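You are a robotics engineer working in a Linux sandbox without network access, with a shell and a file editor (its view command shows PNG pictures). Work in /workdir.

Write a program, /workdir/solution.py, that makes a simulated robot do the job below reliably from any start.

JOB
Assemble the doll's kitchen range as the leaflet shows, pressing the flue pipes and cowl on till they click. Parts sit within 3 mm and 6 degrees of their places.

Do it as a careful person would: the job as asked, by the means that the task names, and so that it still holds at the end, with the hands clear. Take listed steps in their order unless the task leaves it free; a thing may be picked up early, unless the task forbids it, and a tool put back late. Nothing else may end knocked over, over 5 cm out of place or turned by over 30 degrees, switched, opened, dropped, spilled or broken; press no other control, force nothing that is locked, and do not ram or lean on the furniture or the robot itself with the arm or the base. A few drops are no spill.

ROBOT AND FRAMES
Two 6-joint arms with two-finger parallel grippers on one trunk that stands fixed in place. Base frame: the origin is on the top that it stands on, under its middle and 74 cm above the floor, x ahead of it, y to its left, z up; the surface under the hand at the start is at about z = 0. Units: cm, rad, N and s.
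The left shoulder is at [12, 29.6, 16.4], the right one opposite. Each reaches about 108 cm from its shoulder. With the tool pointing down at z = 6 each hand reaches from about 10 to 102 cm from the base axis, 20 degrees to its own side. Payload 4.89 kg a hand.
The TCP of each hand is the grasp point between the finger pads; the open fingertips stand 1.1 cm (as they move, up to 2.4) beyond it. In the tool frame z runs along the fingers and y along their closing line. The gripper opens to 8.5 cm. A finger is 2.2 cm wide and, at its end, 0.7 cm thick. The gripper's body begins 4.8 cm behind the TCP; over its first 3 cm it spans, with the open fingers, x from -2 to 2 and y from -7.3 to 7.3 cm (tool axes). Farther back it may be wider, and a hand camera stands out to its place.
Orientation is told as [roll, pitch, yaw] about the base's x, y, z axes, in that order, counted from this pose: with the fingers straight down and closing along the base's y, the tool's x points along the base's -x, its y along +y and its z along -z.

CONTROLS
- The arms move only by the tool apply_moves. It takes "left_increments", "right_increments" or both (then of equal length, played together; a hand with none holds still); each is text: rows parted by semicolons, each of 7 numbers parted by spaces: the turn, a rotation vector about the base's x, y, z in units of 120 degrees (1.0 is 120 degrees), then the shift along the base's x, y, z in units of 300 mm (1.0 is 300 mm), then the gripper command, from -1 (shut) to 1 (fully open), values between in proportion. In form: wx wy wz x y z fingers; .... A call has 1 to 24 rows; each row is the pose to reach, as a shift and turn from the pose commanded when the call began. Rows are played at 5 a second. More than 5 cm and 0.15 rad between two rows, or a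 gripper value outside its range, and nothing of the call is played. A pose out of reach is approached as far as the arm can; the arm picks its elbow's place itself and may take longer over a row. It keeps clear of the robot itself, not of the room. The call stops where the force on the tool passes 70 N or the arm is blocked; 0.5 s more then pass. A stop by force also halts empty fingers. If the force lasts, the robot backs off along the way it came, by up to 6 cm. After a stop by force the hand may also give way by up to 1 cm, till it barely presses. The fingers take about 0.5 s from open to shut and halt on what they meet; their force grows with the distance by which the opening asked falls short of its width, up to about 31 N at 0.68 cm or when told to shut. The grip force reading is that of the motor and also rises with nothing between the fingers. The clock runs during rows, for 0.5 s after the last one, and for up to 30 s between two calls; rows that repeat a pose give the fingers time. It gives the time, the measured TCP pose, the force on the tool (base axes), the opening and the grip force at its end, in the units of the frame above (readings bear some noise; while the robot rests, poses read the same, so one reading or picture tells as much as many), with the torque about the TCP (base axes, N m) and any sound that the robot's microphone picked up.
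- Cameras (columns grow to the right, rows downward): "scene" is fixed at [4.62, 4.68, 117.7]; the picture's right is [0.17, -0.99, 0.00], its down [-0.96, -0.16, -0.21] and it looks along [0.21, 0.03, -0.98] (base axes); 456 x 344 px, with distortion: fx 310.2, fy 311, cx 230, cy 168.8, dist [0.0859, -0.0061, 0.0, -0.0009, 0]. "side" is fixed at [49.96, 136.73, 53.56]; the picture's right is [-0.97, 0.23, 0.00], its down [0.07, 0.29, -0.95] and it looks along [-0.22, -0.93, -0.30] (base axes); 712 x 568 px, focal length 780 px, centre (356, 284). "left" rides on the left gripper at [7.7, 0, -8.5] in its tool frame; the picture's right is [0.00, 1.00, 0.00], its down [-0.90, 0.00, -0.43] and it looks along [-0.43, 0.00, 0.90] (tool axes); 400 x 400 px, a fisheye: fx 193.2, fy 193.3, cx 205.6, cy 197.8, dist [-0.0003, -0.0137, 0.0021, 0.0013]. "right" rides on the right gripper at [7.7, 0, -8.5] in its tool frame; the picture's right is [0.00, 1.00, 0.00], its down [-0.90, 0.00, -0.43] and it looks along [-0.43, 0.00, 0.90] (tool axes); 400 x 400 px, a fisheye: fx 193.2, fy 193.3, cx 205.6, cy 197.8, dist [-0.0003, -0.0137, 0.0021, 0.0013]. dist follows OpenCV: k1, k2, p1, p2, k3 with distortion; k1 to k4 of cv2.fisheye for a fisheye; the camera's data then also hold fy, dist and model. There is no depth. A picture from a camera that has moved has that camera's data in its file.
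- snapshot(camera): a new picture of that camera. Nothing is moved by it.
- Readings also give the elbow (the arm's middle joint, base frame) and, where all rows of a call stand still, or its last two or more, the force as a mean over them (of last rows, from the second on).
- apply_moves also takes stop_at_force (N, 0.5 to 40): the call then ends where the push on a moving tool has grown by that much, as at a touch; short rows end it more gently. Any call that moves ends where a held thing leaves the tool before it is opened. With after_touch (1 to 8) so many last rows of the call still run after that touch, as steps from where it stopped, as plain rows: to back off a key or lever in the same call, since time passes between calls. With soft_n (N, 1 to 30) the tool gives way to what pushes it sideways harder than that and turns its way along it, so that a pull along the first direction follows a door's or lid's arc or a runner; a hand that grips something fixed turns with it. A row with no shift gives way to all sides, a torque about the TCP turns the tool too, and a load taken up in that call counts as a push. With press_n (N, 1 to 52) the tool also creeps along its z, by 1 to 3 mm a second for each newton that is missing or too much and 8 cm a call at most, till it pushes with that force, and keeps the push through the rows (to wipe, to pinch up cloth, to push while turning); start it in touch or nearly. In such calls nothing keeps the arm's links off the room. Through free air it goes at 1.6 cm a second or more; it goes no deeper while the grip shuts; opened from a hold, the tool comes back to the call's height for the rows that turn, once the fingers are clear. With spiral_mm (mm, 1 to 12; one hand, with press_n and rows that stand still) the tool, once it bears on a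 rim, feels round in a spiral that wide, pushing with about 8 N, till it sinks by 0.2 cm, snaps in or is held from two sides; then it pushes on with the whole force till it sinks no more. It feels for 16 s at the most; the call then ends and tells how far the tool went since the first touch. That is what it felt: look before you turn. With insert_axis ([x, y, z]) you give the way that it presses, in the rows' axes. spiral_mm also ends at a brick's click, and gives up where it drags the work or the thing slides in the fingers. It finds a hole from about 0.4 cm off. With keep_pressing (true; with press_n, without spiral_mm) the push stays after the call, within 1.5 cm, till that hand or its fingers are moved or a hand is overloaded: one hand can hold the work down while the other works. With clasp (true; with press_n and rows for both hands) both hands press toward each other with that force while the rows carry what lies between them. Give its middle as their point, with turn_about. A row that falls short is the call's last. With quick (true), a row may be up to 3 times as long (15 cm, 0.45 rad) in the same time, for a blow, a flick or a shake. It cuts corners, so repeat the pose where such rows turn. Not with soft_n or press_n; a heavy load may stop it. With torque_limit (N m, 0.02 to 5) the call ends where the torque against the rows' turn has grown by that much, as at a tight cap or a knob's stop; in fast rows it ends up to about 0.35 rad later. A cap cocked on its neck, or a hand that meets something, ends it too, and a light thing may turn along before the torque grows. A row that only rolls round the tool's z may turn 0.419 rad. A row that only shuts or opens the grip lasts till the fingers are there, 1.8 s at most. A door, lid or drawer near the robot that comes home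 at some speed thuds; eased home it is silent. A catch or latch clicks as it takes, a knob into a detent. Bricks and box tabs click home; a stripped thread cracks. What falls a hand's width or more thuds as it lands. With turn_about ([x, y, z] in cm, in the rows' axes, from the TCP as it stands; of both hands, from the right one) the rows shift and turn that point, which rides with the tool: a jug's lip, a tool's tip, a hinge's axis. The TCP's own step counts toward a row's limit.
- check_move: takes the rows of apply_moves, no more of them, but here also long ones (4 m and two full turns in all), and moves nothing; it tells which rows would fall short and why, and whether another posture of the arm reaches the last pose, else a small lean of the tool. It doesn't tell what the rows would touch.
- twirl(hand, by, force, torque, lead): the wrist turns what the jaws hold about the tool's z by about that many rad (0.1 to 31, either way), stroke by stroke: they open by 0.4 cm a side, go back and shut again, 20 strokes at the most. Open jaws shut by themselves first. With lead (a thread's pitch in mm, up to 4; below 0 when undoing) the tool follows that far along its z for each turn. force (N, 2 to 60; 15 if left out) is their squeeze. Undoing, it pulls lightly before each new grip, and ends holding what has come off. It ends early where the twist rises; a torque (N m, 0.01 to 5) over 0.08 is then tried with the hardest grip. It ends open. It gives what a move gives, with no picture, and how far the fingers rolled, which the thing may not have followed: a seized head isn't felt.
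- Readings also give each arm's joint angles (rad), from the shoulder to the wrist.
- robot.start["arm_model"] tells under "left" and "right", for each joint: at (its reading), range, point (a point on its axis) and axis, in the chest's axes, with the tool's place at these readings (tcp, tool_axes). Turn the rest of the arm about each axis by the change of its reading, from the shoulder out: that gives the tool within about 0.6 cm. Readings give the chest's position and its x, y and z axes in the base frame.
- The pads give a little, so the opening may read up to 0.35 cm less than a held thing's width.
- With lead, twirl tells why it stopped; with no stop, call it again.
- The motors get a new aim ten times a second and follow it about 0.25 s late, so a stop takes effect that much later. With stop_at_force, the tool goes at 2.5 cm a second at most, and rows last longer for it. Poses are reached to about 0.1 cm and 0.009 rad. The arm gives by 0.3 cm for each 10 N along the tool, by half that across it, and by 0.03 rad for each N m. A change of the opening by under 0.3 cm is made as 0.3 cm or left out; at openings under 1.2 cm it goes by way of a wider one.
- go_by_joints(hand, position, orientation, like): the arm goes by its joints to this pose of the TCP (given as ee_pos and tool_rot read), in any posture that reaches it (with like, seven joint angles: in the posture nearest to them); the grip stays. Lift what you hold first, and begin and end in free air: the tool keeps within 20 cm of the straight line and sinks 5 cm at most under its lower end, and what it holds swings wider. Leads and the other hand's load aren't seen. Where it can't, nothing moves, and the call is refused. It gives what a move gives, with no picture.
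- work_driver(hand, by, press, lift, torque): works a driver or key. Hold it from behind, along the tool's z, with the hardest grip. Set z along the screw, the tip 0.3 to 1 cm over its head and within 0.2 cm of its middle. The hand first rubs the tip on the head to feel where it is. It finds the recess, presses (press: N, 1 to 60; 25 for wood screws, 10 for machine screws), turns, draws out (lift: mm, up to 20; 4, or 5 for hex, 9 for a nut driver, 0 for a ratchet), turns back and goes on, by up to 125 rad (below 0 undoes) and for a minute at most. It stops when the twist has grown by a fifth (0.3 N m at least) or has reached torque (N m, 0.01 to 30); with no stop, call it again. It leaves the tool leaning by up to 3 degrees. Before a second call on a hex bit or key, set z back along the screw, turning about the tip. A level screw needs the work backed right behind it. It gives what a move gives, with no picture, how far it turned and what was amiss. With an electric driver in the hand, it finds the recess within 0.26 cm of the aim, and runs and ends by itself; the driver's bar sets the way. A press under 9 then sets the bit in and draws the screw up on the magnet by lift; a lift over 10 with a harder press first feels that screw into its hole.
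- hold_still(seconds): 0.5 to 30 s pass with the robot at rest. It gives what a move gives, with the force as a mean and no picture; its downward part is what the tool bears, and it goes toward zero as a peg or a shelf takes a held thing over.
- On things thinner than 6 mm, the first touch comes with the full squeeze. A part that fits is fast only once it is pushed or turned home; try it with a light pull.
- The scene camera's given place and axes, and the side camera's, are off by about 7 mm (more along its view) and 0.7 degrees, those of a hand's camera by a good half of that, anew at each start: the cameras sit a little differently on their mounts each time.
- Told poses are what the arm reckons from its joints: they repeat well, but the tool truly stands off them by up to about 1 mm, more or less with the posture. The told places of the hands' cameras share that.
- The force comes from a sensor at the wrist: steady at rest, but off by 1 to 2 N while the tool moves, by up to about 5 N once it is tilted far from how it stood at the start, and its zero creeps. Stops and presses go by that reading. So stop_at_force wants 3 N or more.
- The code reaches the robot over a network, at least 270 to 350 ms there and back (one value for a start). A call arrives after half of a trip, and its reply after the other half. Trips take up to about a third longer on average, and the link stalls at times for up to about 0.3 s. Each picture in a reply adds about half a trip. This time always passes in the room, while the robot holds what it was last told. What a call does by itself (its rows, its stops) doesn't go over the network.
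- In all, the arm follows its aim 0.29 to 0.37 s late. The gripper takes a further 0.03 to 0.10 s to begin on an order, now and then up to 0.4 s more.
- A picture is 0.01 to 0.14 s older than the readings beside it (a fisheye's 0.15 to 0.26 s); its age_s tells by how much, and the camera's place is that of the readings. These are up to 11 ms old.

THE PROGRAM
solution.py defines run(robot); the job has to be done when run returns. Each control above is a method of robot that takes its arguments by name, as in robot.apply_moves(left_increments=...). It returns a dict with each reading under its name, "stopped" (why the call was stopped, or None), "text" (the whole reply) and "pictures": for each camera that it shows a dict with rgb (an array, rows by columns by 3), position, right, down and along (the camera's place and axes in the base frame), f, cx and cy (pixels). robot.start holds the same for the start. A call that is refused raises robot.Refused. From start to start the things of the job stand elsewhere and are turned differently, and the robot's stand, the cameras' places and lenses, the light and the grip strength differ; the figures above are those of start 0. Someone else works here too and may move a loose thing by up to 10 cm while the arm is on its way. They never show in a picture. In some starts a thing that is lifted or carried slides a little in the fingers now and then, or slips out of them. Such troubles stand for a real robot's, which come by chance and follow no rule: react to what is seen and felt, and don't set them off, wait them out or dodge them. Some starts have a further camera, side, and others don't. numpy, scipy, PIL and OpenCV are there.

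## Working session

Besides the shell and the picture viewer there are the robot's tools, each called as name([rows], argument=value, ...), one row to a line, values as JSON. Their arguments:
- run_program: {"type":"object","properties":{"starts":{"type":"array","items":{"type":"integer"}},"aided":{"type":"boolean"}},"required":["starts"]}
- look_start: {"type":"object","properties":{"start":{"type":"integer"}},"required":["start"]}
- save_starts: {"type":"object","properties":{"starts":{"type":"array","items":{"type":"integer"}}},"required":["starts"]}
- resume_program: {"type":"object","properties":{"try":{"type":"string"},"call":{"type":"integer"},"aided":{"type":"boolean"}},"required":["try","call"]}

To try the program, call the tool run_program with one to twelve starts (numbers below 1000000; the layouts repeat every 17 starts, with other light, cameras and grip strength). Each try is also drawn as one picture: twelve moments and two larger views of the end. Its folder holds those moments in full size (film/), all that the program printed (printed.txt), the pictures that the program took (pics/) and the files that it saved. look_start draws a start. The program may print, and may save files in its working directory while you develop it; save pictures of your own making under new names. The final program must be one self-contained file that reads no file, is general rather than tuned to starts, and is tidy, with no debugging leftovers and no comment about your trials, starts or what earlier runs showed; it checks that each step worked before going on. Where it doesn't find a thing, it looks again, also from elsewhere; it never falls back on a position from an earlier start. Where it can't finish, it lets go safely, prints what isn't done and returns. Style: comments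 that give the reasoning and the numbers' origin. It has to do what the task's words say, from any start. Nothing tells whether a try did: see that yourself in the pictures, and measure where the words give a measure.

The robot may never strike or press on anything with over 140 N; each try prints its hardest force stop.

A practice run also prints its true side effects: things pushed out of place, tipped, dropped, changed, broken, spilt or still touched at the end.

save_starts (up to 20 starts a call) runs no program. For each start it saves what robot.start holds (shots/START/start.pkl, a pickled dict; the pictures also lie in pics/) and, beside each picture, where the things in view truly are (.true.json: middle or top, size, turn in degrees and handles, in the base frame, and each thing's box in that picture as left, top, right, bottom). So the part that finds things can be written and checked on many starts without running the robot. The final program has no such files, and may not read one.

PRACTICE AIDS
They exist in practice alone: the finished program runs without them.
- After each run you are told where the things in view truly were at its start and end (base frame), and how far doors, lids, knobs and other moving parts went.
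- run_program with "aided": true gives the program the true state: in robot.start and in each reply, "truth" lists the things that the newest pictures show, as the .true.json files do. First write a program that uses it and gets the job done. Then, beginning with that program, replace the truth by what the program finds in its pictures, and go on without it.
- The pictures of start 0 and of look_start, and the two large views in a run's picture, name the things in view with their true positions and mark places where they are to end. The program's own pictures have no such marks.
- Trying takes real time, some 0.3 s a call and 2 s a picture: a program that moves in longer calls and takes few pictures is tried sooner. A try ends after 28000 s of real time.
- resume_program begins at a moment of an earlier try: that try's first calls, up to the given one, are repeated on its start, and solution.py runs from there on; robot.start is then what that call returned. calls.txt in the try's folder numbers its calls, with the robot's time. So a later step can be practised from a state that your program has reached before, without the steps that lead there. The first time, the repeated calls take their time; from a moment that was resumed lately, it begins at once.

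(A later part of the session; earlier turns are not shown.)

```bash
cd /workdir; cat src/70_plan.py; cat /tmp/t.py
```

```text
# --------------------------------------------------------------------------
# Planning: a grasp has to suit both the place where a part lies and the place
# where it goes. Where none does, the part is put down and taken anew.
# --------------------------------------------------------------------------

HOVER = 4.0  # the hand stops so far above a grasp to look
GAPE = 0.6  # the jaws open by so much to let go


class Grasp:
    """The tool's pose in a part's frame."""

    def __init__(self, part, pinch, lean, flip, bite):
        depth, aside, cost = bite
        y, z = flip * pinch.axis, about(pinch.axis, lean) @ (X if pinch.axis[2] else -Z)
        x = cross(y, z)
        self.part, self.pinch, self.cost = part, pinch, pinch.cost + cost
        self.tool = pose(pinch.point + z * (depth - finger_tip(pinch.width)) + x * aside, np.column_stack([x, y, z]))
        self.tips = np.array([(1.1 * s, (pinch.width / 2 + 0.68) * t, finger_tip(pinch.width), 1) for s in (-1, 1) for t in (-1, 1)])
        self.opening = max(pinch.width + GAPE, 1.3)  # under 1.2 cm the jaws would go by way of a wider one

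    def hand(self, wider):
        return hand_shape(round(self.pinch.width + wider, 1))

    @cached_property
    def fits(self):
        return (is_clear([(self.part.plain.shape, np.eye(4))], self.hand(0.25), self.tool, 0.04)
                and is_clear([(self.part.shape, np.eye(4))], self.hand(self.pinch.room), self.tool, 0.1))


@lru_cache(maxsize=None)
def grasps(part):
    return [Grasp(part, pinch, lean, flip, bite) for pinch in part.pinches
            for lean, flip, bite in itertools.product(range(0, 360, 15), (1, -1), BITES)]


def way_back(tool, out=Z):
    """The open hand comes and goes as nearly along a direction as its pads let it."""
    return unit(out - (out @ tool[:3, 1]) * tool[:3, 1])


class Berth:
    """A place where a part is taken or left: a pose on the ground, or else its seat."""

    def __init__(self, part, world, at=None):
        self.part, self.world, self.at = part, world, at
        self.out = Z if at is None else world.way_out(part, at)
        # What is measured along with the part may come nearer than what is known from other pictures.
        things = world.things(part.shape)
        apart = [other.shape for other in world.loose] + [s for s in FIXTURES if at is None or s is not world.holder_of(part, at)]
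        self.fixed, self.loose = ([thing for thing in things if (thing[0] in apart) == loose] for loose in (False, True))
        self.walls = [thing for thing in things if thing[0] is RANGE and at is not None]
        self.flue = [(other.shape, world.range @ place) for other, place in world.fitted.items() if other.clicks]
        self.poses, self.lean, self.is_roomy, self.pose_for = map(
            lru_cache(maxsize=None), (self.poses, self.lean, self.is_roomy, self.pose_for))

    def poses(self, pinch):
        """The part's pose in each of the turns that make no difference to it."""
        at = self.world.range @ self.part.let_go(pinch) if self.at is None else self.at
        return at @ np.array(self.part.turns)

    def lean(self, grasp):
        """The cost of the tool's lean in each of them, if the wrist and the fingertips
        are above the ground. It costs more where the flue would be in the camera's way."""
        tools = self.poses(grasp.pinch) @ grasp.tool
        degrees = np.degrees(np.arccos(np.clip(-tools[:, 2, 2], -1, 1)))
        possible = degrees < 62 if self.at is not None else (degrees < 50) & (grasp.pinch.short < self.part.travel)
        if possible.any():
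            tips = (grasp.tips @ tools.transpose(0, 2, 1))[..., :3].reshape(-1, 3)
            possible &= (tips[:, 2] - self.world.ground(tips)).reshape(len(tools), -1).min(axis=1) > 0.08
        cost = np.where(possible, (degrees / 35) ** 2, np.inf)
        if possible.any() and self.flue and not self.part.clicks:
            middle, eyes = apply(self.poses(grasp.pinch)[0], self.part.shape.centre), (tools @ MOUNT)[:, :3, 3] + 2 * Z
            sights = middle + np.linspace(0.2, 1, 12)[:, None, None] * (eyes - middle)
            cost += 2 * (1.5 - distances(self.flue, sights.reshape(-1, 3), 1.5).reshape(12, -1).min(axis=0))
        return cost

    def ways(self, grasp, tool):
        """The ways of the open and the shut hand, as offsets from a pose."""
        out, travel = self.out, HOVER
        if self.at is None:
            out, travel = self.world.range[:3, :3] @ self.part.out, self.part.travel - grasp.pinch.short + self.part.lead
        return np.outer((0, 0.6, 1.5, HOVER), way_back(tool, self.out)), np.outer((0, 0.3, 0.6, 1), travel * out)

    def is_roomy(self, grasp, index):
        at = self.poses(grasp.pinch)[index]
        tool = at @ grasp.tool
        wider = grasp.opening - grasp.pinch.width if self.at is None else grasp.pinch.room
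        for way, hand, own in zip(self.ways(grasp, tool), (grasp.hand(wider), grasp.hand(0)), ([(self.part.plain.shape, at)], [])):
            for offset in way:
                if not all(is_clear(things, hand, shifted(tool, offset), margin)
                           for things, margin in ((self.fixed, 0.08), (self.loose, 0.3), (self.walls, 0.15), (own, 0.08))):
                    return False
        return True

    def pose_for(self, arm, grasp):
        """The turn of the part in which an arm can best use a grasp here, or None."""
        options, poses = [], self.poses(grasp.pinch)
        for index in np.flatnonzero(np.isfinite(self.lean(grasp))):
            q = arm.kinematics.solve(poses[index] @ grasp.tool, 0.15)
            if q is not None:
                options.append((self.lean(grasp)[index] + abs(q[4] - np.pi / 2) + 0.1 * abs(q[5] - arm.joints[5]), index))
        for _, index in sorted(options):
            tool = poses[index] @ grasp.tool
            ends = [tool] + [shifted(tool, way[-1]) for way in self.ways(grasp, tool)]
            if (grasp.fits and self.is_roomy(grasp, index)
                    and all(can_stand(arm, end, WIDE, self.fixed + self.loose) for end in ends)):
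                return poses[index]
        return None


@dataclass
class Move:
    arm: Arm
    grasp: Grasp
    start: np.ndarray  # the part's pose where it is taken
    end: np.ndarray  # and where it is left, in the range's frame
    final: bool
    cost: float
    held: np.ndarray = None  # its pose in the tool frame when it was gripped

    def check_grip(self):
        if self.arm.width < max(0.12, self.grasp.pinch.width - 0.6):
            raise Trouble(f"the {self.grasp.part.name} has slipped out")

    def fit_held(self, picture, things):
        """The held part's pose, and the share of its outline that is found. It may swing about
        the pads' closing line, and a round one may have been turned about its axis as they shut."""
        part, guess = self.grasp.part, self.arm.tool @ self.held
        lever = guess[:3, :3] @ (self.grasp.pinch.point - part.figure.centre)
        known = leeway((0.05, 0.02, 0.05), (0.3, 1.5, 5 if part.has_thick_wires else 0.3), self.arm.tool[:3, :3], lever)
        return fit(part.figure, guess, known, [picture], things, (4, 3, 2, 2) if part.has_thick_wires else (3, 2, 2))


def transfer(a, b, arms, shunned=()):
    """The cheapest move between two berths. The first arm is preferred, as
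    it is out already, and so are grasps and arms that haven't been tried."""
    usable = [grasp for grasp in grasps(a.part) if np.isfinite(a.lean(grasp).min())]
    options = [(grasp.cost + a.lean(grasp).min() + b.lean(grasp).min() + 0.4 * rank + 1.5 * shunned.count(grasp) + 0.3 * shunned.count(arm), arm, grasp)
               for grasp in usable for rank, arm in enumerate(arms)]
    for cost, arm, grasp in sorted(options, key=lambda option: option[0]):
        if np.isfinite(cost) and b.pose_for(arm, grasp) is not None and a.pose_for(arm, grasp) is not None:
            return Move(arm, grasp, a.pose_for(arm, grasp), inverse(b.world.range) @ b.pose_for(arm, grasp), b.at is None, cost)
    return None


def walls_for(part, world):
    return [thing for thing in world.things(part.shape) if thing[0] not in (BOARD, TABLE)]


def free_spots(part, world):
    """The roomiest places on the board behind the range, where both arms reach from all sides."""
    points = apply(world.board, [(x, y, 1) for x in range(9, 19) for y in range(-20, 21)])
    space = distances(walls_for(part, world), points, 12) - 0.08 * np.abs(points[:, 1])
    best = points[space.argmax()]
    return [best, points[np.argmax(space - 20 * (np.linalg.norm(points - best, axis=1) < 8))]]


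def plan_move(part, world, arms, shunned=()):
    """The next move of a part on its way to its seat, or None where it can't be taken."""
    here, seat = Berth(part, world, world.loose[part]), Berth(part, world)
    move = transfer(here, seat, arms, shunned)
    if move or not transfer(here, here, arms):
        return move
    # A stop is a pose in which the part stays, with the poses from which it may be let fall into that.
    stops = [(Berth(part, world, at), []) for at in world.propped_poses(part) if is_clear(here.loose, part.shape, at, 0.5)]
    for spot, rest in itertools.product(free_spots(part, world), rests(part.plain)):
        for heading in (about(Z, a) for a in range(0, 360 // part.order if abs(rest[2, 2]) > 0.99 else 360, 45)):
            stops.append((Berth(part, world, world.laid(part.shape, heading @ rest, spot)),
                          [world.laid(part.shape, heading @ tipped, spot) for tipped in tippings(part.plain, rest)]))
    goals = [seat]
    for _ in range(3):  # backwards from the seat, by one more stop each time
        nearer, routes = [], []
        for stop, falls in stops:
            onward = next(filter(None, (transfer(stop, goal, arms) for goal in goals)), None) if len(routes) < 3 else None
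            if onward:
                nearer.append((stop, falls))
                move = transfer(here, stop, arms, shunned)
                routes += [(move.cost + onward.cost, move)] if move else []
        if routes:
            return min(routes, key=lambda route: route[0])[1]
        falling = [Berth(part, world, at) for _, falls in nearer for at in falls]
        move = next(filter(None, (transfer(here, fall, arms, shunned) for fall in falling)), None)
        if move:
            return move
        goals = [stop for stop, _ in nearer][:10] + falling[:10]
        stops = [each for each in stops if all(each[0] is not stop for stop, _ in nearer)]
    return None


def shoves(part, world, arms):
    """Ways to push a part that can't be taken to where it has more room, the best first:
    the arm, the pose of its shut fingers behind the part, and their shift from there."""
    at, shape, walls = world.loose[part], part.plain.shape, walls_for(part, world)
    middle, skin, first = apply(at, shape.centre), apply(at, shape.skin), room(walls, shape, at, 0.5)
    hand, options = hand_shape(0.0), []
    for bearing in range(0, 360, 15):
        way = about(Z, bearing) @ X
        for distance in np.arange(0.5, 6.1, 0.5):
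            if (room(walls, shape, shifted(at, distance * way), 0.5) < first - 0.1
                    or np.any(world.ground(skin + distance * way) > np.maximum(skin[:, 2], world.ground(skin)) + 0.2)):
                break
            if distance in (2, 4, 6):
                options.append((0.1 * distance - distances(walls, (middle + distance * way)[None], 12)[0], bearing, distance))
    leans = [np.eye(3)] + [about(about(Z, a) @ X, b) for b in (25, 45) for a in range(0, 360, 45)]
    for (_, bearing, distance), lean, roll in itertools.product(sorted(options), leans, (90, -90, 0, 180)):
        way, axes = about(Z, bearing) @ X, lean @ about(Z, bearing + roll) @ DOWN
        tips = np.array([(1.1 * s, 0.68 * t, finger_tip(0)) for s in (-1, 1) for t in (-1, 1)]) @ axes.T
        for behind in np.arange(1.5, shape.radius + 3, 0.4):
            foot = (middle - behind * way - tips.mean(axis=0)) * (1, 1, 0)
            ground = max(world.ground(foot + tips * (1, 1, 0) + s * way + middle[2] * Z).max() for s in (0, distance + 1))
            tool = pose(foot + (ground + 0.2 - tips[:, 2].min()) * Z, axes)
            if all(is_clear([(shape, at)], hand, shifted(tool, up * Z), 0.3) for up in (0, 1.5)):
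                break
        ends = [shifted(tool, offset) for offset in (HOVER * Z, 1.5 * Z, *np.outer((0, 0.3, 0.6, 1), (distance + 0.5) * way))]
        if all(is_clear(walls, hand, end, 0.2) for end in ends):
            yield from ((arm, tool, (distance + 0.5) * way) for arm in arms
                        if all(can_stand(arm, end, 0, world.things()) for end in ends[::5]))


exec(open('dev/off.py').read())
runs=[d[14:] for d in sorted(glob.glob('/workdir/runs/020_*'))]
for name in sys.argv[1:]:
  part=PARTS[name]
  for run in runs[:-1]:
    D=load(run)
    i=next((i for i,d in enumerate(D) if d['tag'].startswith('take') and name in d['loose'] and i+1<len(D) and D[i+1]['load'] and D[i+1]['load'][0]==name),None)
    if i is None: continue
    A=arms(); p=shot(run,i,A,{run:D}); W=p.W; a=A[D[i]['hand']]; a.joints=a.kinematics.solve(a.tool); t=time.time()
    m=plan_move(part,W,[a,a.other]); tool=W.range@m.end@m.grasp.tool; eye=(tool@MOUNT)[:3,3]+2*Z; c=apply(W.range@m.end,part.shape.centre)
    fl=[(o.shape,W.range@at) for o,at in W.fitted.items() if o.clicks]
    print(name,run[9:],m.arm.name,m.final,'cost %.2f'%m.cost,'eye',(eye-c).round(1),'clear %.1f'%distances(fl,beads(c,eye,20,0)[:,:3],3).min(),'closing %d'%np.degrees(np.arctan2(*m.grasp.pinch.axis[1::-1])),'%.1fs'%(time.time()-t),flush=True)
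```

```bash
cd /workdir; cat src/80_job.py
```

```text
# --------------------------------------------------------------------------
# Getting about and looking.
# --------------------------------------------------------------------------

# Views from 25 cm show about 20 cm of the table clearly; these cover it between the arms' feet and the leaflet.
CELLS = {"left": ((42, 40), (42, 20), (26, 20), (26, 40), (16, 54), (6, 24), (10, 2)),
         "right": ((42, 0), (42, -20), (42, -40), (26, -40), (26, -20), (6, -22), (26, 0))}
# Until they are found, the range, the leaflet and a door in a holder may be anywhere in these.
UNKNOWN = [(Shape([Box((14, 42), (-60, 75), (0, 10), "paper"),
                   Box((0, 20), (-60, 75), (0, 34), "paper", pose([49, 0, 0], about(Y, 36)))], step=20), np.eye(4))]
STANDING_DOOR = Shape([Box((11.1, 13.5), (21, 29), (0, 5.8), "cream")], step=1)
LIKELY = 0.33  # the merit of a part that is seen from near by; other things stay under it


def difference(part, a, b):
    """Distance and angle between two poses of a part, but for the turns that make no difference to it."""
    distance = np.linalg.norm(apply(a, part.shape.centre) - apply(b, part.shape.centre))
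    if part.order == ROUND:
        return distance, angle(a[:3, 2], b[:3, 2])
    return distance, min(gap(a @ spin, b)[1] for spin in part.turns)


class Scout:
    def __init__(self, robot):
        self.world, self.parts = World(), kit()
        self.arms = [Arm(robot, "left"), Arm(robot, "right")]  # the one that is out comes first
        self.arms[0].other, self.arms[1].other = self.arms[::-1]

    def obstacles(self):
        if self.world.range is None:
            return self.world.things() + UNKNOWN
        return self.world.things() + [(STANDING_DOOR, self.world.board)] * ("oven door" not in self.world.met)

    def rise(self, arm):
        """Out into the open. Where no way seems free, a place is misjudged, and up is the safest."""
        for end in itertools.chain(exits(arm, arm.aim, self.obstacles()), [shifted(arm.aim, HOVER * Z)]):
            if end is arm.aim:
                return
            if arm.can_play([end]):
                arm.line(end, 0.8)
                return
        raise Trouble(f"the {arm.name} arm can't get clear")

    def way_to(self, arm, target):
        """Rises, and gives the rows from there to a pose, or None."""
        self.rise(arm)
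        return next(filter(arm.can_play, ways_to(arm, target, self.obstacles())), None)

    def travel(self, arm, target):
        rows = self.way_to(arm, target)
        if rows is None:
            raise Trouble(f"no free way was found for the {arm.name} arm")
        arm.play(rows)

    def park(self, arm):
        if gap(arm.aim, arm.parked)[0] > 1:
            self.travel(arm, arm.parked)

    def use(self, arm):
        """One arm works at a time, and the other waits out of its way."""
        self.park(arm.other)
        self.arms = [arm, arm.other]

    def spread_jaws(self, arm, opening):
        """Opens or shuts the empty jaws, higher up if they would meet something here."""
        if abs(opening - arm.opening) < 0.1:
            return
        self.rise(arm)
        for up in range(0, 9, 2):
            at = shifted(arm.aim, up * Z)
            if all(is_clear(self.obstacles(), hand_shape(round(w, 1)), at, 0.6) for w in np.linspace(arm.width, opening, 5)):
                break
        if up:
            arm.line(at)
        arm.set_jaws(opening)

    def look(self, arms, point, distance, toward=Z):
        """A picture of a point by the first arm that can take one, as a list."""
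        for arm in arms:
            for tool in itertools.islice(viewpoints(arm, np.array(point, float), distance, unit(toward), self.obstacles()), 3):
                self.use(arm)
                self.spread_jaws(arm, WIDE)  # so they hide the least
                rows = self.way_to(arm, tool)
                if rows:
                    arm.play(rows)
                    return [Picture(arm)]
        return []

    def scan(self, arm):
        return [picture for x, y in CELLS[arm.name] for picture in self.look([arm], (x, y, 1), 25)]

    def calibrate(self, arm):
        """The cameras sit up to 1 cm off their told places. Five views of the range show by how much."""
        world = self.world
        pictures = [picture for toward in ((0, 0, 1), (-0.7, 0.2, 1), (0, 0.8, 1), (0.7, -0.2, 1), (0, -0.8, 1))
                    for picture in self.look([arm], apply(world.range, 7 * Z), 16, toward)]
        at, found = fit(RANGE, world.range, leeway((1, 1, 0.05), (0.1, 0.1, 2)), pictures, [], (12, 10, 8, 6, 5, 4, 3, 2, 2), arm)
        note("calibrated", arm.name, found, len(pictures), at[:3, 3])
        if found < 0.45:
            raise Trouble("the range's edges were not made out")
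        world.place_range(at)
        world.board = world.range

    def get_bearings(self):
        world = self.world = World()
        left, right = sorted(self.arms, key=lambda arm: arm.name)
        pictures = self.scan(left)
        at = find_range(pictures)
        if at is None:
            pictures += self.scan(right)
            at = find_range(pictures)
        if at is None:
            raise Trouble("the range was not found")
        world.board = world.range = at
        self.calibrate(left)
        self.calibrate(right)
        identify(self.parts, pictures + self.scan(right), world)

    def see_range(self, pictures, guess, others, roughly=False):
        """The range's pose in these pictures, and the share of its outline that is found."""
        things = [(part.shape, guess @ at) for part, at in self.world.fitted.items()] + others
        if roughly:
            return fit(RANGE, guess, leeway((1, 1, 0.05), (0.1, 0.1, 3)), pictures, things, (14, 10, 8, 6, 4, 3, 2, 2))
        return fit(RANGE, guess, leeway((0.12, 0.12, 0.05), (0.1, 0.1, 0.4)), pictures, things)

    def refit_range(self, pictures, others):
        """The range's pose anew: it may have been moved, and the arm's error changes with its posture."""
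        world, before = self.world, self.world.range
        at, found = self.see_range(pictures, before, others)
        for guess in (before, find_range(pictures)) if pictures and found < 0.55 else ():
            if guess is not None:
                wide = self.see_range(pictures, guess, others, roughly=True)
                at, found = wide if wide[1] > found + 0.1 else (at, found)
        note("range", found, twist(world.range, at, RANGE.centre))
        if found < 0.35:
            return before
        world.place_range(at)
        if gap(at, before)[0] > 1.5:
            raise Trouble("the range has been moved")
        return at

    def make_out(self, part, pictures):
        """The merit and pose of a part, if it is about where it is thought to be."""
        world, guess, things = self.world, self.world.loose[part], self.world.things(part.shape)
        if world.holder_of(part, guess):
            return in_holder(part, guess, pictures, world, -0.2)
        if world.is_propped(part, guess) or apply(guess, part.shape.skin)[:, 2].min() > 3:  # it is at or on the range
            at, found = fit(part.plain.shape, guess, leeway((0.2, 0.15, 0.04), (3, 1, 4)), pictures, things, (5, 4, 3, 2, 2))
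            if found > 0.48:
                return found, spun(part, at, pictures, things)
        score, at = recognise(part, apply(guess, part.shape.centre), pictures, world)
        if score < LIKELY and not is_clear([(RANGE, world.range)], part.shape, guess, 0.7):
            at, score = fit(part.plain.shape, guess, leeway(0.15, 3), pictures, things)
            score -= EDGES_ALONE
        return (score, None) if at is None else (score, spun(part, at, pictures, things))

    def inspect(self, part):
        """Looks at a part from near by until two results agree. Tells whether it is there."""
        world, pictures = self.world, []
        for bearing in (20, 140, 260, 80):
            before = world.loose[part]
            toward = about(Z, bearing) @ about(Y, 25) @ Z
            if world.is_propped(part, before):
                toward = world.way_out(part, before) + 0.6 * toward - 0.4 * Z
            pictures += self.look(self.arms, apply(before, part.shape.centre), 17, toward)
            score, at = self.make_out(part, pictures)
            note("inspect", part.name, score, at is not None and difference(part, at, before))
            if score < LIKELY:
                return False
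            world.loose[part] = at
            distance, degrees = difference(part, at, before)
            if distance < 0.5 and degrees < (4 if part.wires else 10) and len(pictures) > 2 * bool(part.wires):
                break
        return True

    def find(self, part):
        """Makes sure where a part lies: where it was, else about there, else anywhere on the table."""
        world = self.world
        if part in world.loose:
            if self.inspect(part):
                return
            point = apply(world.loose.pop(part), part.shape.centre)
            identify([part], self.look(self.arms, point, 24) + self.look(self.arms, point, 24, (0.5, 0.3, 1)), world)
            note("search near", part.name, part in world.loose)
            if part in world.loose and self.inspect(part):
                return
        world.loose.pop(part, None)
        pictures = [picture for arm in list(self.arms) for picture in self.scan(arm)]
        world.loose = {p: at for p, at in world.loose.items() if world.holder_of(p, at)}
        identify([p for p in self.parts if p not in world.fitted and p not in world.loose], pictures, world)
        note("search all", [p.name for p in self.parts if p not in world.fitted and p not in world.loose])
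        if part not in world.loose or not self.inspect(part):
            raise Stuck(f"the {part.name} was not found")


# --------------------------------------------------------------------------
# The job.
# --------------------------------------------------------------------------

class Job(Scout):
    def __init__(self, robot):
        super().__init__(robot)
        self.short = set()  # the parts that were let go before they were home
        self.done = []

    # ---- Measuring what is held, and where it goes

    def host_of(self, part):
        return next((p for p in self.world.fitted if p.name == part.host), None)

    def seat_of(self, part):
        """A part's place in the range, centred on its host as that really sits."""
        host = self.host_of(part)
        return np.array(part.seat) if host is None else apply(self.world.fitted[host], np.subtract(part.seat, host.seat))

    def locate(self, host, picture, part):
        """The range's frame as the thing that takes a held part gives it: a fitted part or the
        range itself. Seen in one picture with the held part, the arm's own error drops out."""
        world, arm = self.world, picture.arm
        load = [(part.plain.shape, arm.tool @ arm.load[1])]
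        frame = self.refit_range([picture], load)
        if host is None:
            return frame
        shape, seated = host.plain.shape, world.fitted[host]
        guess = frame @ (pose(seated[:3, 3]) if host.plain.order == ROUND else seated)
        at, found = fit(shape, guess, leeway((0.08, 0.08, 0.02), (0.1, 0.1, 0.4)), [picture], world.things(host.shape) + load)
        note("host", found, twist(guess, at, shape.centre))
        return (at if found > 0.4 else guess) @ inverse(pose(host.seat))

    def measure_load(self, move):
        """Takes a picture of the held part, and measures how it sits between the pads."""
        arm, part = move.arm, move.grasp.part
        move.check_grip()
        picture = Picture(arm)
        at, found = move.fit_held(picture, self.world.fixed())
        note("load", found, twist(arm.tool @ move.held, at, part.shape.centre))
        arm.load = part, inverse(arm.tool) @ at
        return picture

    # ---- Handling parts

    def take(self, move):
        arm, grasp, world = move.arm, move.grasp, self.world
        part, pinch, start = grasp.part, grasp.pinch, move.start
        back = way_back(start @ grasp.tool, world.way_out(part, start))
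        hover = shifted(start @ grasp.tool, HOVER * back)
        self.use(arm)
        self.spread_jaws(arm, WIDE if is_clear(self.obstacles(), hand_shape(8.5), hover, 1.0) else pinch.width + pinch.room)
        self.travel(arm, hover)
        picture, shape, things = Picture(arm), part.figure, world.things(part.shape)
        at, found = fit(shape, start, leeway((0.15, 0.15, 0.04), (0.7, 0.7, 3)), [picture], things)
        score = merit(part, at, found, [picture], world)
        note("hover", found, score, twist(start, at, shape.centre))
        if found < 0.3 or score < 0.2 and found < 0.5:
            if picture.shows(apply(start, shape.centre), things):
                raise Trouble(f"the {part.name} is no longer there")
            at = start
        world.loose[part], tool = at, at @ grasp.tool
        arm.opening = pinch.width + pinch.room
        arm.line(shifted(tool, 3.4 * back))
        arm.home_in(shifted(tool, 2.8 * back), -0.6 * back)
        touched = arm.feel(-back, 2.8, 5)
        note("down", touched, twist(tool, arm.tool, np.zeros(3)), arm.force)
        if (arm.tool[:3, 3] - tool[:3, 3]) @ back > 0.25:
            raise Trouble(f"the fingers met something on their way to the {part.name}")
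        if touched:
            arm.line(shifted(arm.aim, 0.08 * back))
        arm.set_jaws(0)
        note("shut", arm.width, pinch.width, arm.force)
        if not -0.4 < arm.width - pinch.width < 0.35 or arm.width < 0.12:
            raise Trouble(f"the {part.name} was not gripped")
        # Shutting has centred the part and turned its faces to the pads.
        slip = twist(np.eye(4), inverse(arm.tool) @ tool, np.zeros(3)) * (1, 0, 1, 0, 1, 0)
        move.held = twisted(np.eye(4), slip, np.zeros(3)) @ inverse(grasp.tool)
        move.start = world.loose.pop(part)
        arm.load = part, move.held
        if world.is_propped(part, at):
            arm.line(shifted(arm.aim, 1.2 * world.way_out(part, at)), 0.4)
        self.rise(arm)
        move.check_grip()

    def let_go(self, move, out=Z):
        arm = move.arm
        arm.set_jaws(move.grasp.opening)
        arm.load = None
        end = shifted(arm.aim, HOVER * way_back(arm.aim, out))
        if arm.can_play([end]):
            arm.play(straight(arm.aim, between(arm.aim, end, 0.4), 0.3) + straight(between(arm.aim, end, 0.4), end, 1.0) + [end])

    def set_down(self, move, back=False):
        """Lowers the held part onto the end of its move, or back onto its start, and leaves it there."""
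        arm, part, world = move.arm, move.grasp.part, self.world
        place = move.start if back else world.range @ move.end
        out, lead = world.way_out(part, place), HOVER - 0.6 if back else 1.5
        self.travel(arm, shifted(place @ inverse(arm.load[1]), HOVER * out))
        if not back:
            picture = self.measure_load(move)
< truncated 44 characters > is let go just short of the wall, and tips against it
                frame = self.locate(None, picture, part)
                place = shifted(frame @ move.end, 0.12 * np.sign(out[1]) * frame[:3, 1])
        for offset in probes(0.06 * X, 0.06 * Y, 9 if world.holder_of(part, place) else 1):
            goal = shifted(place, offset) @ inverse(arm.load[1])
            arm.home_in(shifted(goal, lead * out), -0.6 * out)
            touched = arm.feel(-out, lead + 0.15, 3, (0, 1.5))
            note("set down", touched, twist(goal, arm.tool, np.zeros(3)), arm.force)
            if (arm.tool[:3, 3] - goal[:3, 3]) @ out < SLOT_DEPTH / 2:
                break
        world.loose[part] = place
        self.let_go(move, out)

    def ease_in(self, move):
        """Brings the held part to its seat along a straight way. Where it meets a rim, it is
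        drawn back and tried a little to the side. Tells how far it stays from the way's end."""
        arm, part, world = move.arm, move.grasp.part, self.world
        out, travel = world.range[:3, :3] @ part.out, part.travel - move.grasp.pinch.short
        if part.out[2]:
            offsets, beyond = probes(part.play * X, part.play * Y, 13 if part.is_door else 9), 0.25
        else:  # the pan is carried just above the floor, and has more play that way
            offsets, beyond = probes(0.13 * Z, 0.08 * Y, 9) + 0.08 * Z, 0
        self.travel(arm, shifted(world.range @ move.end @ inverse(arm.load[1]), (travel + part.lead) * out + 0.25 * Z))
        for offset in offsets:
            frame = self.locate(self.host_of(part), self.measure_load(move), part)
            goal = frame @ shifted(move.end, offset) @ inverse(arm.load[1])

            def left():
                return (arm.tool[:3, 3] - goal[:3, 3]) @ out

            arm.home_in(shifted(goal, (travel + 0.25) * out), -0.35 * out)
            entry = twist(shifted(goal, (travel + 0.25) * out), arm.tool, np.zeros(3))
            touched = arm.feel(-out, travel + 0.25 + beyond, 3.5, (0.7, 0.75))
            note("probe", offset, touched, left(), entry, twist(goal, arm.tool, np.zeros(3)), arm.force, arm.width)
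            if part.clicks and 0.55 < left() < PIN:  # on the pin's chamfer, which wants a firmer push
                before = left()
                arm.line(shifted(arm.aim, -0.25 * out), 0.1)
                if left() < before - 0.1:
                    touched = arm.feel(-out, 0.8, 3.5, (0.8, 0))
                note("leant", touched, left(), arm.force)
            # A pipe stops at its catch. A door or the pan is guided after 1.2 cm, and can be pushed from there.
            if touched and left() < 0.55 if part.clicks else left() < 0.22 or part.push and travel - left() > 1.2:
                return left()
            arm.line(shifted(arm.aim, (travel + part.lead - left()) * out), 0.6)
        raise Trouble(f"the {part.name} did not go in")

    def insert(self, move):
        arm, part = move.arm, move.grasp.part
        clicks, left = arm.clicks, self.ease_in(move) + move.grasp.pinch.short
        if part.clicks and arm.clicks == clicks:
            self.press(arm, Z, 32)
        self.world.fitted[part] = pose(self.seat_of(part))
        falls = part.tipped[1] > 0.5  # so the coal does, which has more play than the task allows
        if arm.clicks == clicks if part.clicks else part.push and left > 0.15 or falls:
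            self.short.add(part)
        self.let_go(move)

    def press(self, arm, out, force):
        """Pushes till it clicks or up to a force, by 6 N a step: the arm gives 0.3 cm for each 10 N."""
        start, rest, clicks = arm.tool, arm.force, arm.clicks
        for _ in range(8):
            arm.line(shifted(arm.aim, -0.2 * out), 0.1)
            gone = (start[:3, 3] - arm.tool[:3, 3]) @ out
            note("press", gone, arm.force - rest, arm.clicks - clicks, arm.width)
            if arm.clicks > clicks or (arm.force - rest) @ out > force or arm.load and gone > 0.6:
                break
        arm.line(arm.tool)

    def reach_with_tips(self, part, tips, lead, rolls):
        """Brings the shut fingertips to a stretch before a point of the range. Gives the arm and its pose at the point."""
        world = self.world
        for arm, roll in itertools.product(self.arms, rolls):
            tool = world.range @ pose(tips + finger_tip(0) * Z, about(Z, roll) @ DOWN)
            start = shifted(tool, world.range[:3, :3] @ lead)
            if all(can_stand(arm, end, 0, self.obstacles()) for end in (tool, start)) and is_clear(self.obstacles(), hand_shape(0.0), start, 0.3):
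                self.use(arm)
                self.spread_jaws(arm, 0)
                seated = world.fitted[part]
                world.fitted[part] = shifted(seated, lead - 0.5 * unit(lead))  # it may stand out as far as this
                try:
                    self.travel(arm, shifted(start, 0.2 * Z))
                finally:
                    world.fitted[part] = seated
                arm.home_in(start, -0.2 * Z)
                return arm, tool
        raise Trouble(f"the {part.name} can't be reached")

    def push_home(self, part):
        """Pushes a part the rest of its way with the shut fingertips. Tells whether it got there."""
        out, lead = self.world.range[:3, :3] @ part.out, 1.2 if part.clicks else part.travel - 0.6
        rolls = (0, 180, 90, 270, 45, 135, 225, 315)[:8 if part.clicks else 2]
        arm, tool = self.reach_with_tips(part, self.seat_of(part) + part.push, lead * np.array(part.out), rolls)
        clicks, touched = arm.clicks, arm.feel(-out, lead + 0.4, 4, (0, 1.0))
        if touched and (part.clicks or (arm.tool[:3, 3] - tool[:3, 3]) @ out > 0.25):
            self.press(arm, out, 32 if part.clicks else 12)
        left = (arm.tool[:3, 3] - tool[:3, 3]) @ out
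        note("push", touched, left, arm.force)
        arm.line(shifted(arm.aim, 1.0 * out))
        return arm.clicks > clicks or touched and abs(left) < 0.25

    def rub(self, part):
        """Moves a part round in its seat with the shut fingertips on its top, in a spiral that dies away.
        It drops off a rim that it stands on, and the sides that it meets leave it in their middle."""
        arm, tool = self.reach_with_tips(part, self.seat_of(part) + part.top * Z, 1.2 * Z, (90, 270) if part.seat[1] > 0 else (0, 180))
        if not arm.feel(-Z, 1.6, 3, (0, 1.6)):
            return False
        middle = shifted(tool, (arm.tool[2, 3] - tool[2, 3] - 0.13) * Z)  # the arm gives, and presses with 4 N
        widest = part.play + 0.3
        radii = np.concatenate([np.linspace(0, widest, 4), np.linspace(widest, 0.12, 32), (0, 0)])
        arm.play([shifted(middle, radius * about(Z, 45 * i) @ X) for i, radius in enumerate(radii)])
        arm.line(shifted(arm.aim, 0.5 * Z), 0.25)
        touched = arm.feel(-Z, 1.0, 3, (1, 0))
        left = arm.tool[2, 3] - tool[2, 3]
        note("rub", touched, middle[2, 3] + 0.13 - tool[2, 3], left)
        arm.line(shifted(arm.aim, 1.0 * Z))
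        return touched and abs(left) < 0.25

    def shove(self, part):
        """Pushes a part that can't be taken out of its corner, with the fingertips just above the ground."""
        world = self.world
        arm, tool, shift = next(shoves(part, world, self.arms), (None,) * 3)
        if arm is None:
            raise Stuck(f"the {part.name} can't be taken")
        self.use(arm)
        self.spread_jaws(arm, 0)
        self.travel(arm, shifted(tool, HOVER * Z))
        arm.line(shifted(tool, 1.2 * Z))
        if arm.feel(-Z, 1.6, 3, (0, 1.0)):
            arm.line(shifted(arm.aim, 0.12 * Z))
        begun = arm.tool[:3, 3]
        touched = arm.feel(unit(shift), np.linalg.norm(shift), 8, (0, 0))
        note("shove", part.name, begun[2] - tool[2, 3], touched, arm.tool[:3, 3] - begun, arm.force)
        at = world.loose[part]
        world.loose[part] = world.laid(part.shape, at[:3, :3], apply(at, part.shape.centre) + arm.tool[:3, 3] - begun - 0.5 * unit(shift))
        arm.line(shifted(arm.aim, 1.0 * Z - 0.5 * unit(shift)), 0.5)

    # ---- Checking and mending

    def check(self, part):
        """Looks at a part that was let go in the range. Tells whether it sits in its place, or None if it isn't about there."""
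        world, shape = self.world, part.plain.shape
        towards = ((-0.8, 0.4, 1), (-0.25, -0.4, 1), (-1, -0.2, 0.8), (0.3, 0.4, 1))[:4 if part.wires else 2]
        point = apply(world.range, np.add(part.seat, part.shape.centre))
        pictures = [p for toward in towards for p in self.look(self.arms, point, 15, world.range[:3, :3] @ toward)]
        frame = self.refit_range(pictures, [])
        seat, things = frame @ pose(self.seat_of(part)), world.things(part.shape)
        at, found = fit(shape, seat, leeway((0.12, 0.12, 0.04), (0.2, 0.2, 2)), pictures, things)
        guesses = [seat, shifted(seat, 0.35 * Z)]
        if part.host and not part.clicks:  # a foot may stand on the rim of its hole with one side
            guesses += [shifted(turned(seat, about(cross(side, Z), 15), seat[:3, 3]), 0.25 * (Z + side)) for side in (X, -X, Y, -Y)]
        free, better = max((fit(shape, guess, leeway(0.3, 6), pictures, things, (6, 4, 3, 2, 2)) for guess in guesses),
                           key=lambda result: result[1])
        at = spun(part, free if better > found + 0.1 else at, pictures, things)
        note("check", part.name, found, better, twist(seat, at, shape.centre))
        if max(found, better) < 0.42:
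            return None
        world.fitted[part] = inverse(frame) @ at
        # The task allows 3 mm and 6 degrees, and the pictures are good to 0.5 mm and 1.5 degrees.
        return bool(np.all(np.less(difference(part, at, seat), (0.25, 3.8))))

    def settle_in(self, part, in_doubt):
        """Sees to it that a part that was let go in the range sits in its place. If it
        doesn't, and pushing or rubbing doesn't help, it counts as loose again."""
        remedy = self.push_home if part.push else self.rub if part.top else None
        seen = self.check(part) if in_doubt or part not in self.short else False
        if part not in self.short and (seen or part.clicks):
            return True
        for last in (False, True) if remedy else ():
            if seen is None and in_doubt:  # the fingers would go blindly at whatever is there
                break
            felt, seen = remedy(part), self.check(part)
            if felt and seen or last and (felt or seen and not part.clicks):
                self.short.discard(part)
                return True
            in_doubt = not felt
        self.short.discard(part)
        self.world.loose[part] = self.world.range @ self.world.fitted.pop(part)
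        return False

    def clear_hand(self, move):
        """After a step that went wrong: a part that is still held goes back to where it was."""
        arm, world = self.arms[0], self.world
        self.park(arm.other)
        if arm.load:
            part, at = arm.load[0], arm.tool @ arm.load[1]
            middle = apply(at, part.shape.centre)
            if arm.width > 0.12 and gap(at, move.start)[0] > 0.5:
                self.set_down(move, back=True)
            elif arm.width > 0.12:
                world.loose[part] = at
            elif np.linalg.norm((apply(inverse(world.range), middle) - part.seat - part.shape.centre)[:2]) < 0.7:
                world.fitted[part] = pose(self.seat_of(part))  # it may have dropped into its place
                self.short |= {part} if part.push or part.top else set()
            else:
                world.loose[part] = world.laid(part.shape, at[:3, :3], middle * (1, 1, 0) + 2 * Z)
            arm.load = None
        if arm.opening == 0 and arm.width > 0.12:
            arm.set_jaws(max(1.3, arm.width + GAPE))

    def fit_part(self, part):
        """Moves a part, and looks what has come of it, until it sits in its place. Tells whether all went smoothly."""
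        world, shunned, move = self.world, [], None
        troubles = [Trouble(f"the {part.name} did not stay in its place")]
        for _ in range(16):
            try:
                self.clear_hand(move)
                if part in world.fitted and self.settle_in(part, len(troubles) > 1):
                    return len(troubles) == 1
                self.find(part)
                move = plan_move(part, world, self.arms, shunned)
                if move is None:
                    self.shove(part)
                    continue
                note("move", part.name, move.arm.name, move.final, move.grasp.pinch.point, move.grasp.cost,
                     angle((move.start @ move.grasp.tool)[:3, 2], -Z), angle((move.end @ move.grasp.tool)[:3, 2], -Z))
                shunned += [move.grasp, move.arm]
                self.take(move)
                if move.final:
                    self.insert(move)
                else:
                    self.set_down(move)
            except Trouble as trouble:
                troubles.append(trouble)
                note("trouble", str(trouble))
                if sum(isinstance(each, Stuck) for each in troubles) == 3:
                    break
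        self.clear_hand(move)
        raise troubles[-1]

    def assemble(self):
        for part in self.parts:
            if not self.fit_part(part):  # a fall or a knock may have shifted what stands free on the hob
                hosts = [each.host for each in self.world.fitted]
                for each in list(self.world.fitted):
                    if each.host and not each.clicks and each.name not in hosts and each is not part:
                        self.done.remove(each)
                        self.fit_part(each)
                        self.done.append(each)
            self.done.append(part)

    def withdraw(self):
        """Leaves the hands clear. A part that is still held is lowered onto whatever is under it."""
        for arm in self.arms:
            if arm.load:
                arm.feel(-Z, arm.tool[2, 3], 3)
                arm.set_jaws(max(1.3, arm.width + GAPE))
                arm.load = None
            self.park(arm)


def probes(first, second, count):
    """Offsets to the side, the nearest first, so close that one of them finds an opening with these two plays."""
    grid = 1.3 * np.array(list(itertools.product(range(-3, 4), repeat=2))) @ (first, second)
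    return grid[np.argsort(np.linalg.norm(grid * (1, 1.1, 1), axis=1), kind="stable")[:count]]


def run(robot):
    job = Job(robot)
    try:
        try:
            job.get_bearings()
        except Trouble:
            job.get_bearings()  # something may have been moved between the pictures
        job.assemble()
        print("The range is assembled.")
    except Trouble as trouble:
        print(f"Stopped, since {trouble}. Not done:", ", ".join(part.name for part in job.parts if part not in job.done))
    try:
        job.withdraw()
    except Trouble as trouble:
        print(f"The hands may not be clear, since {trouble}.")
```

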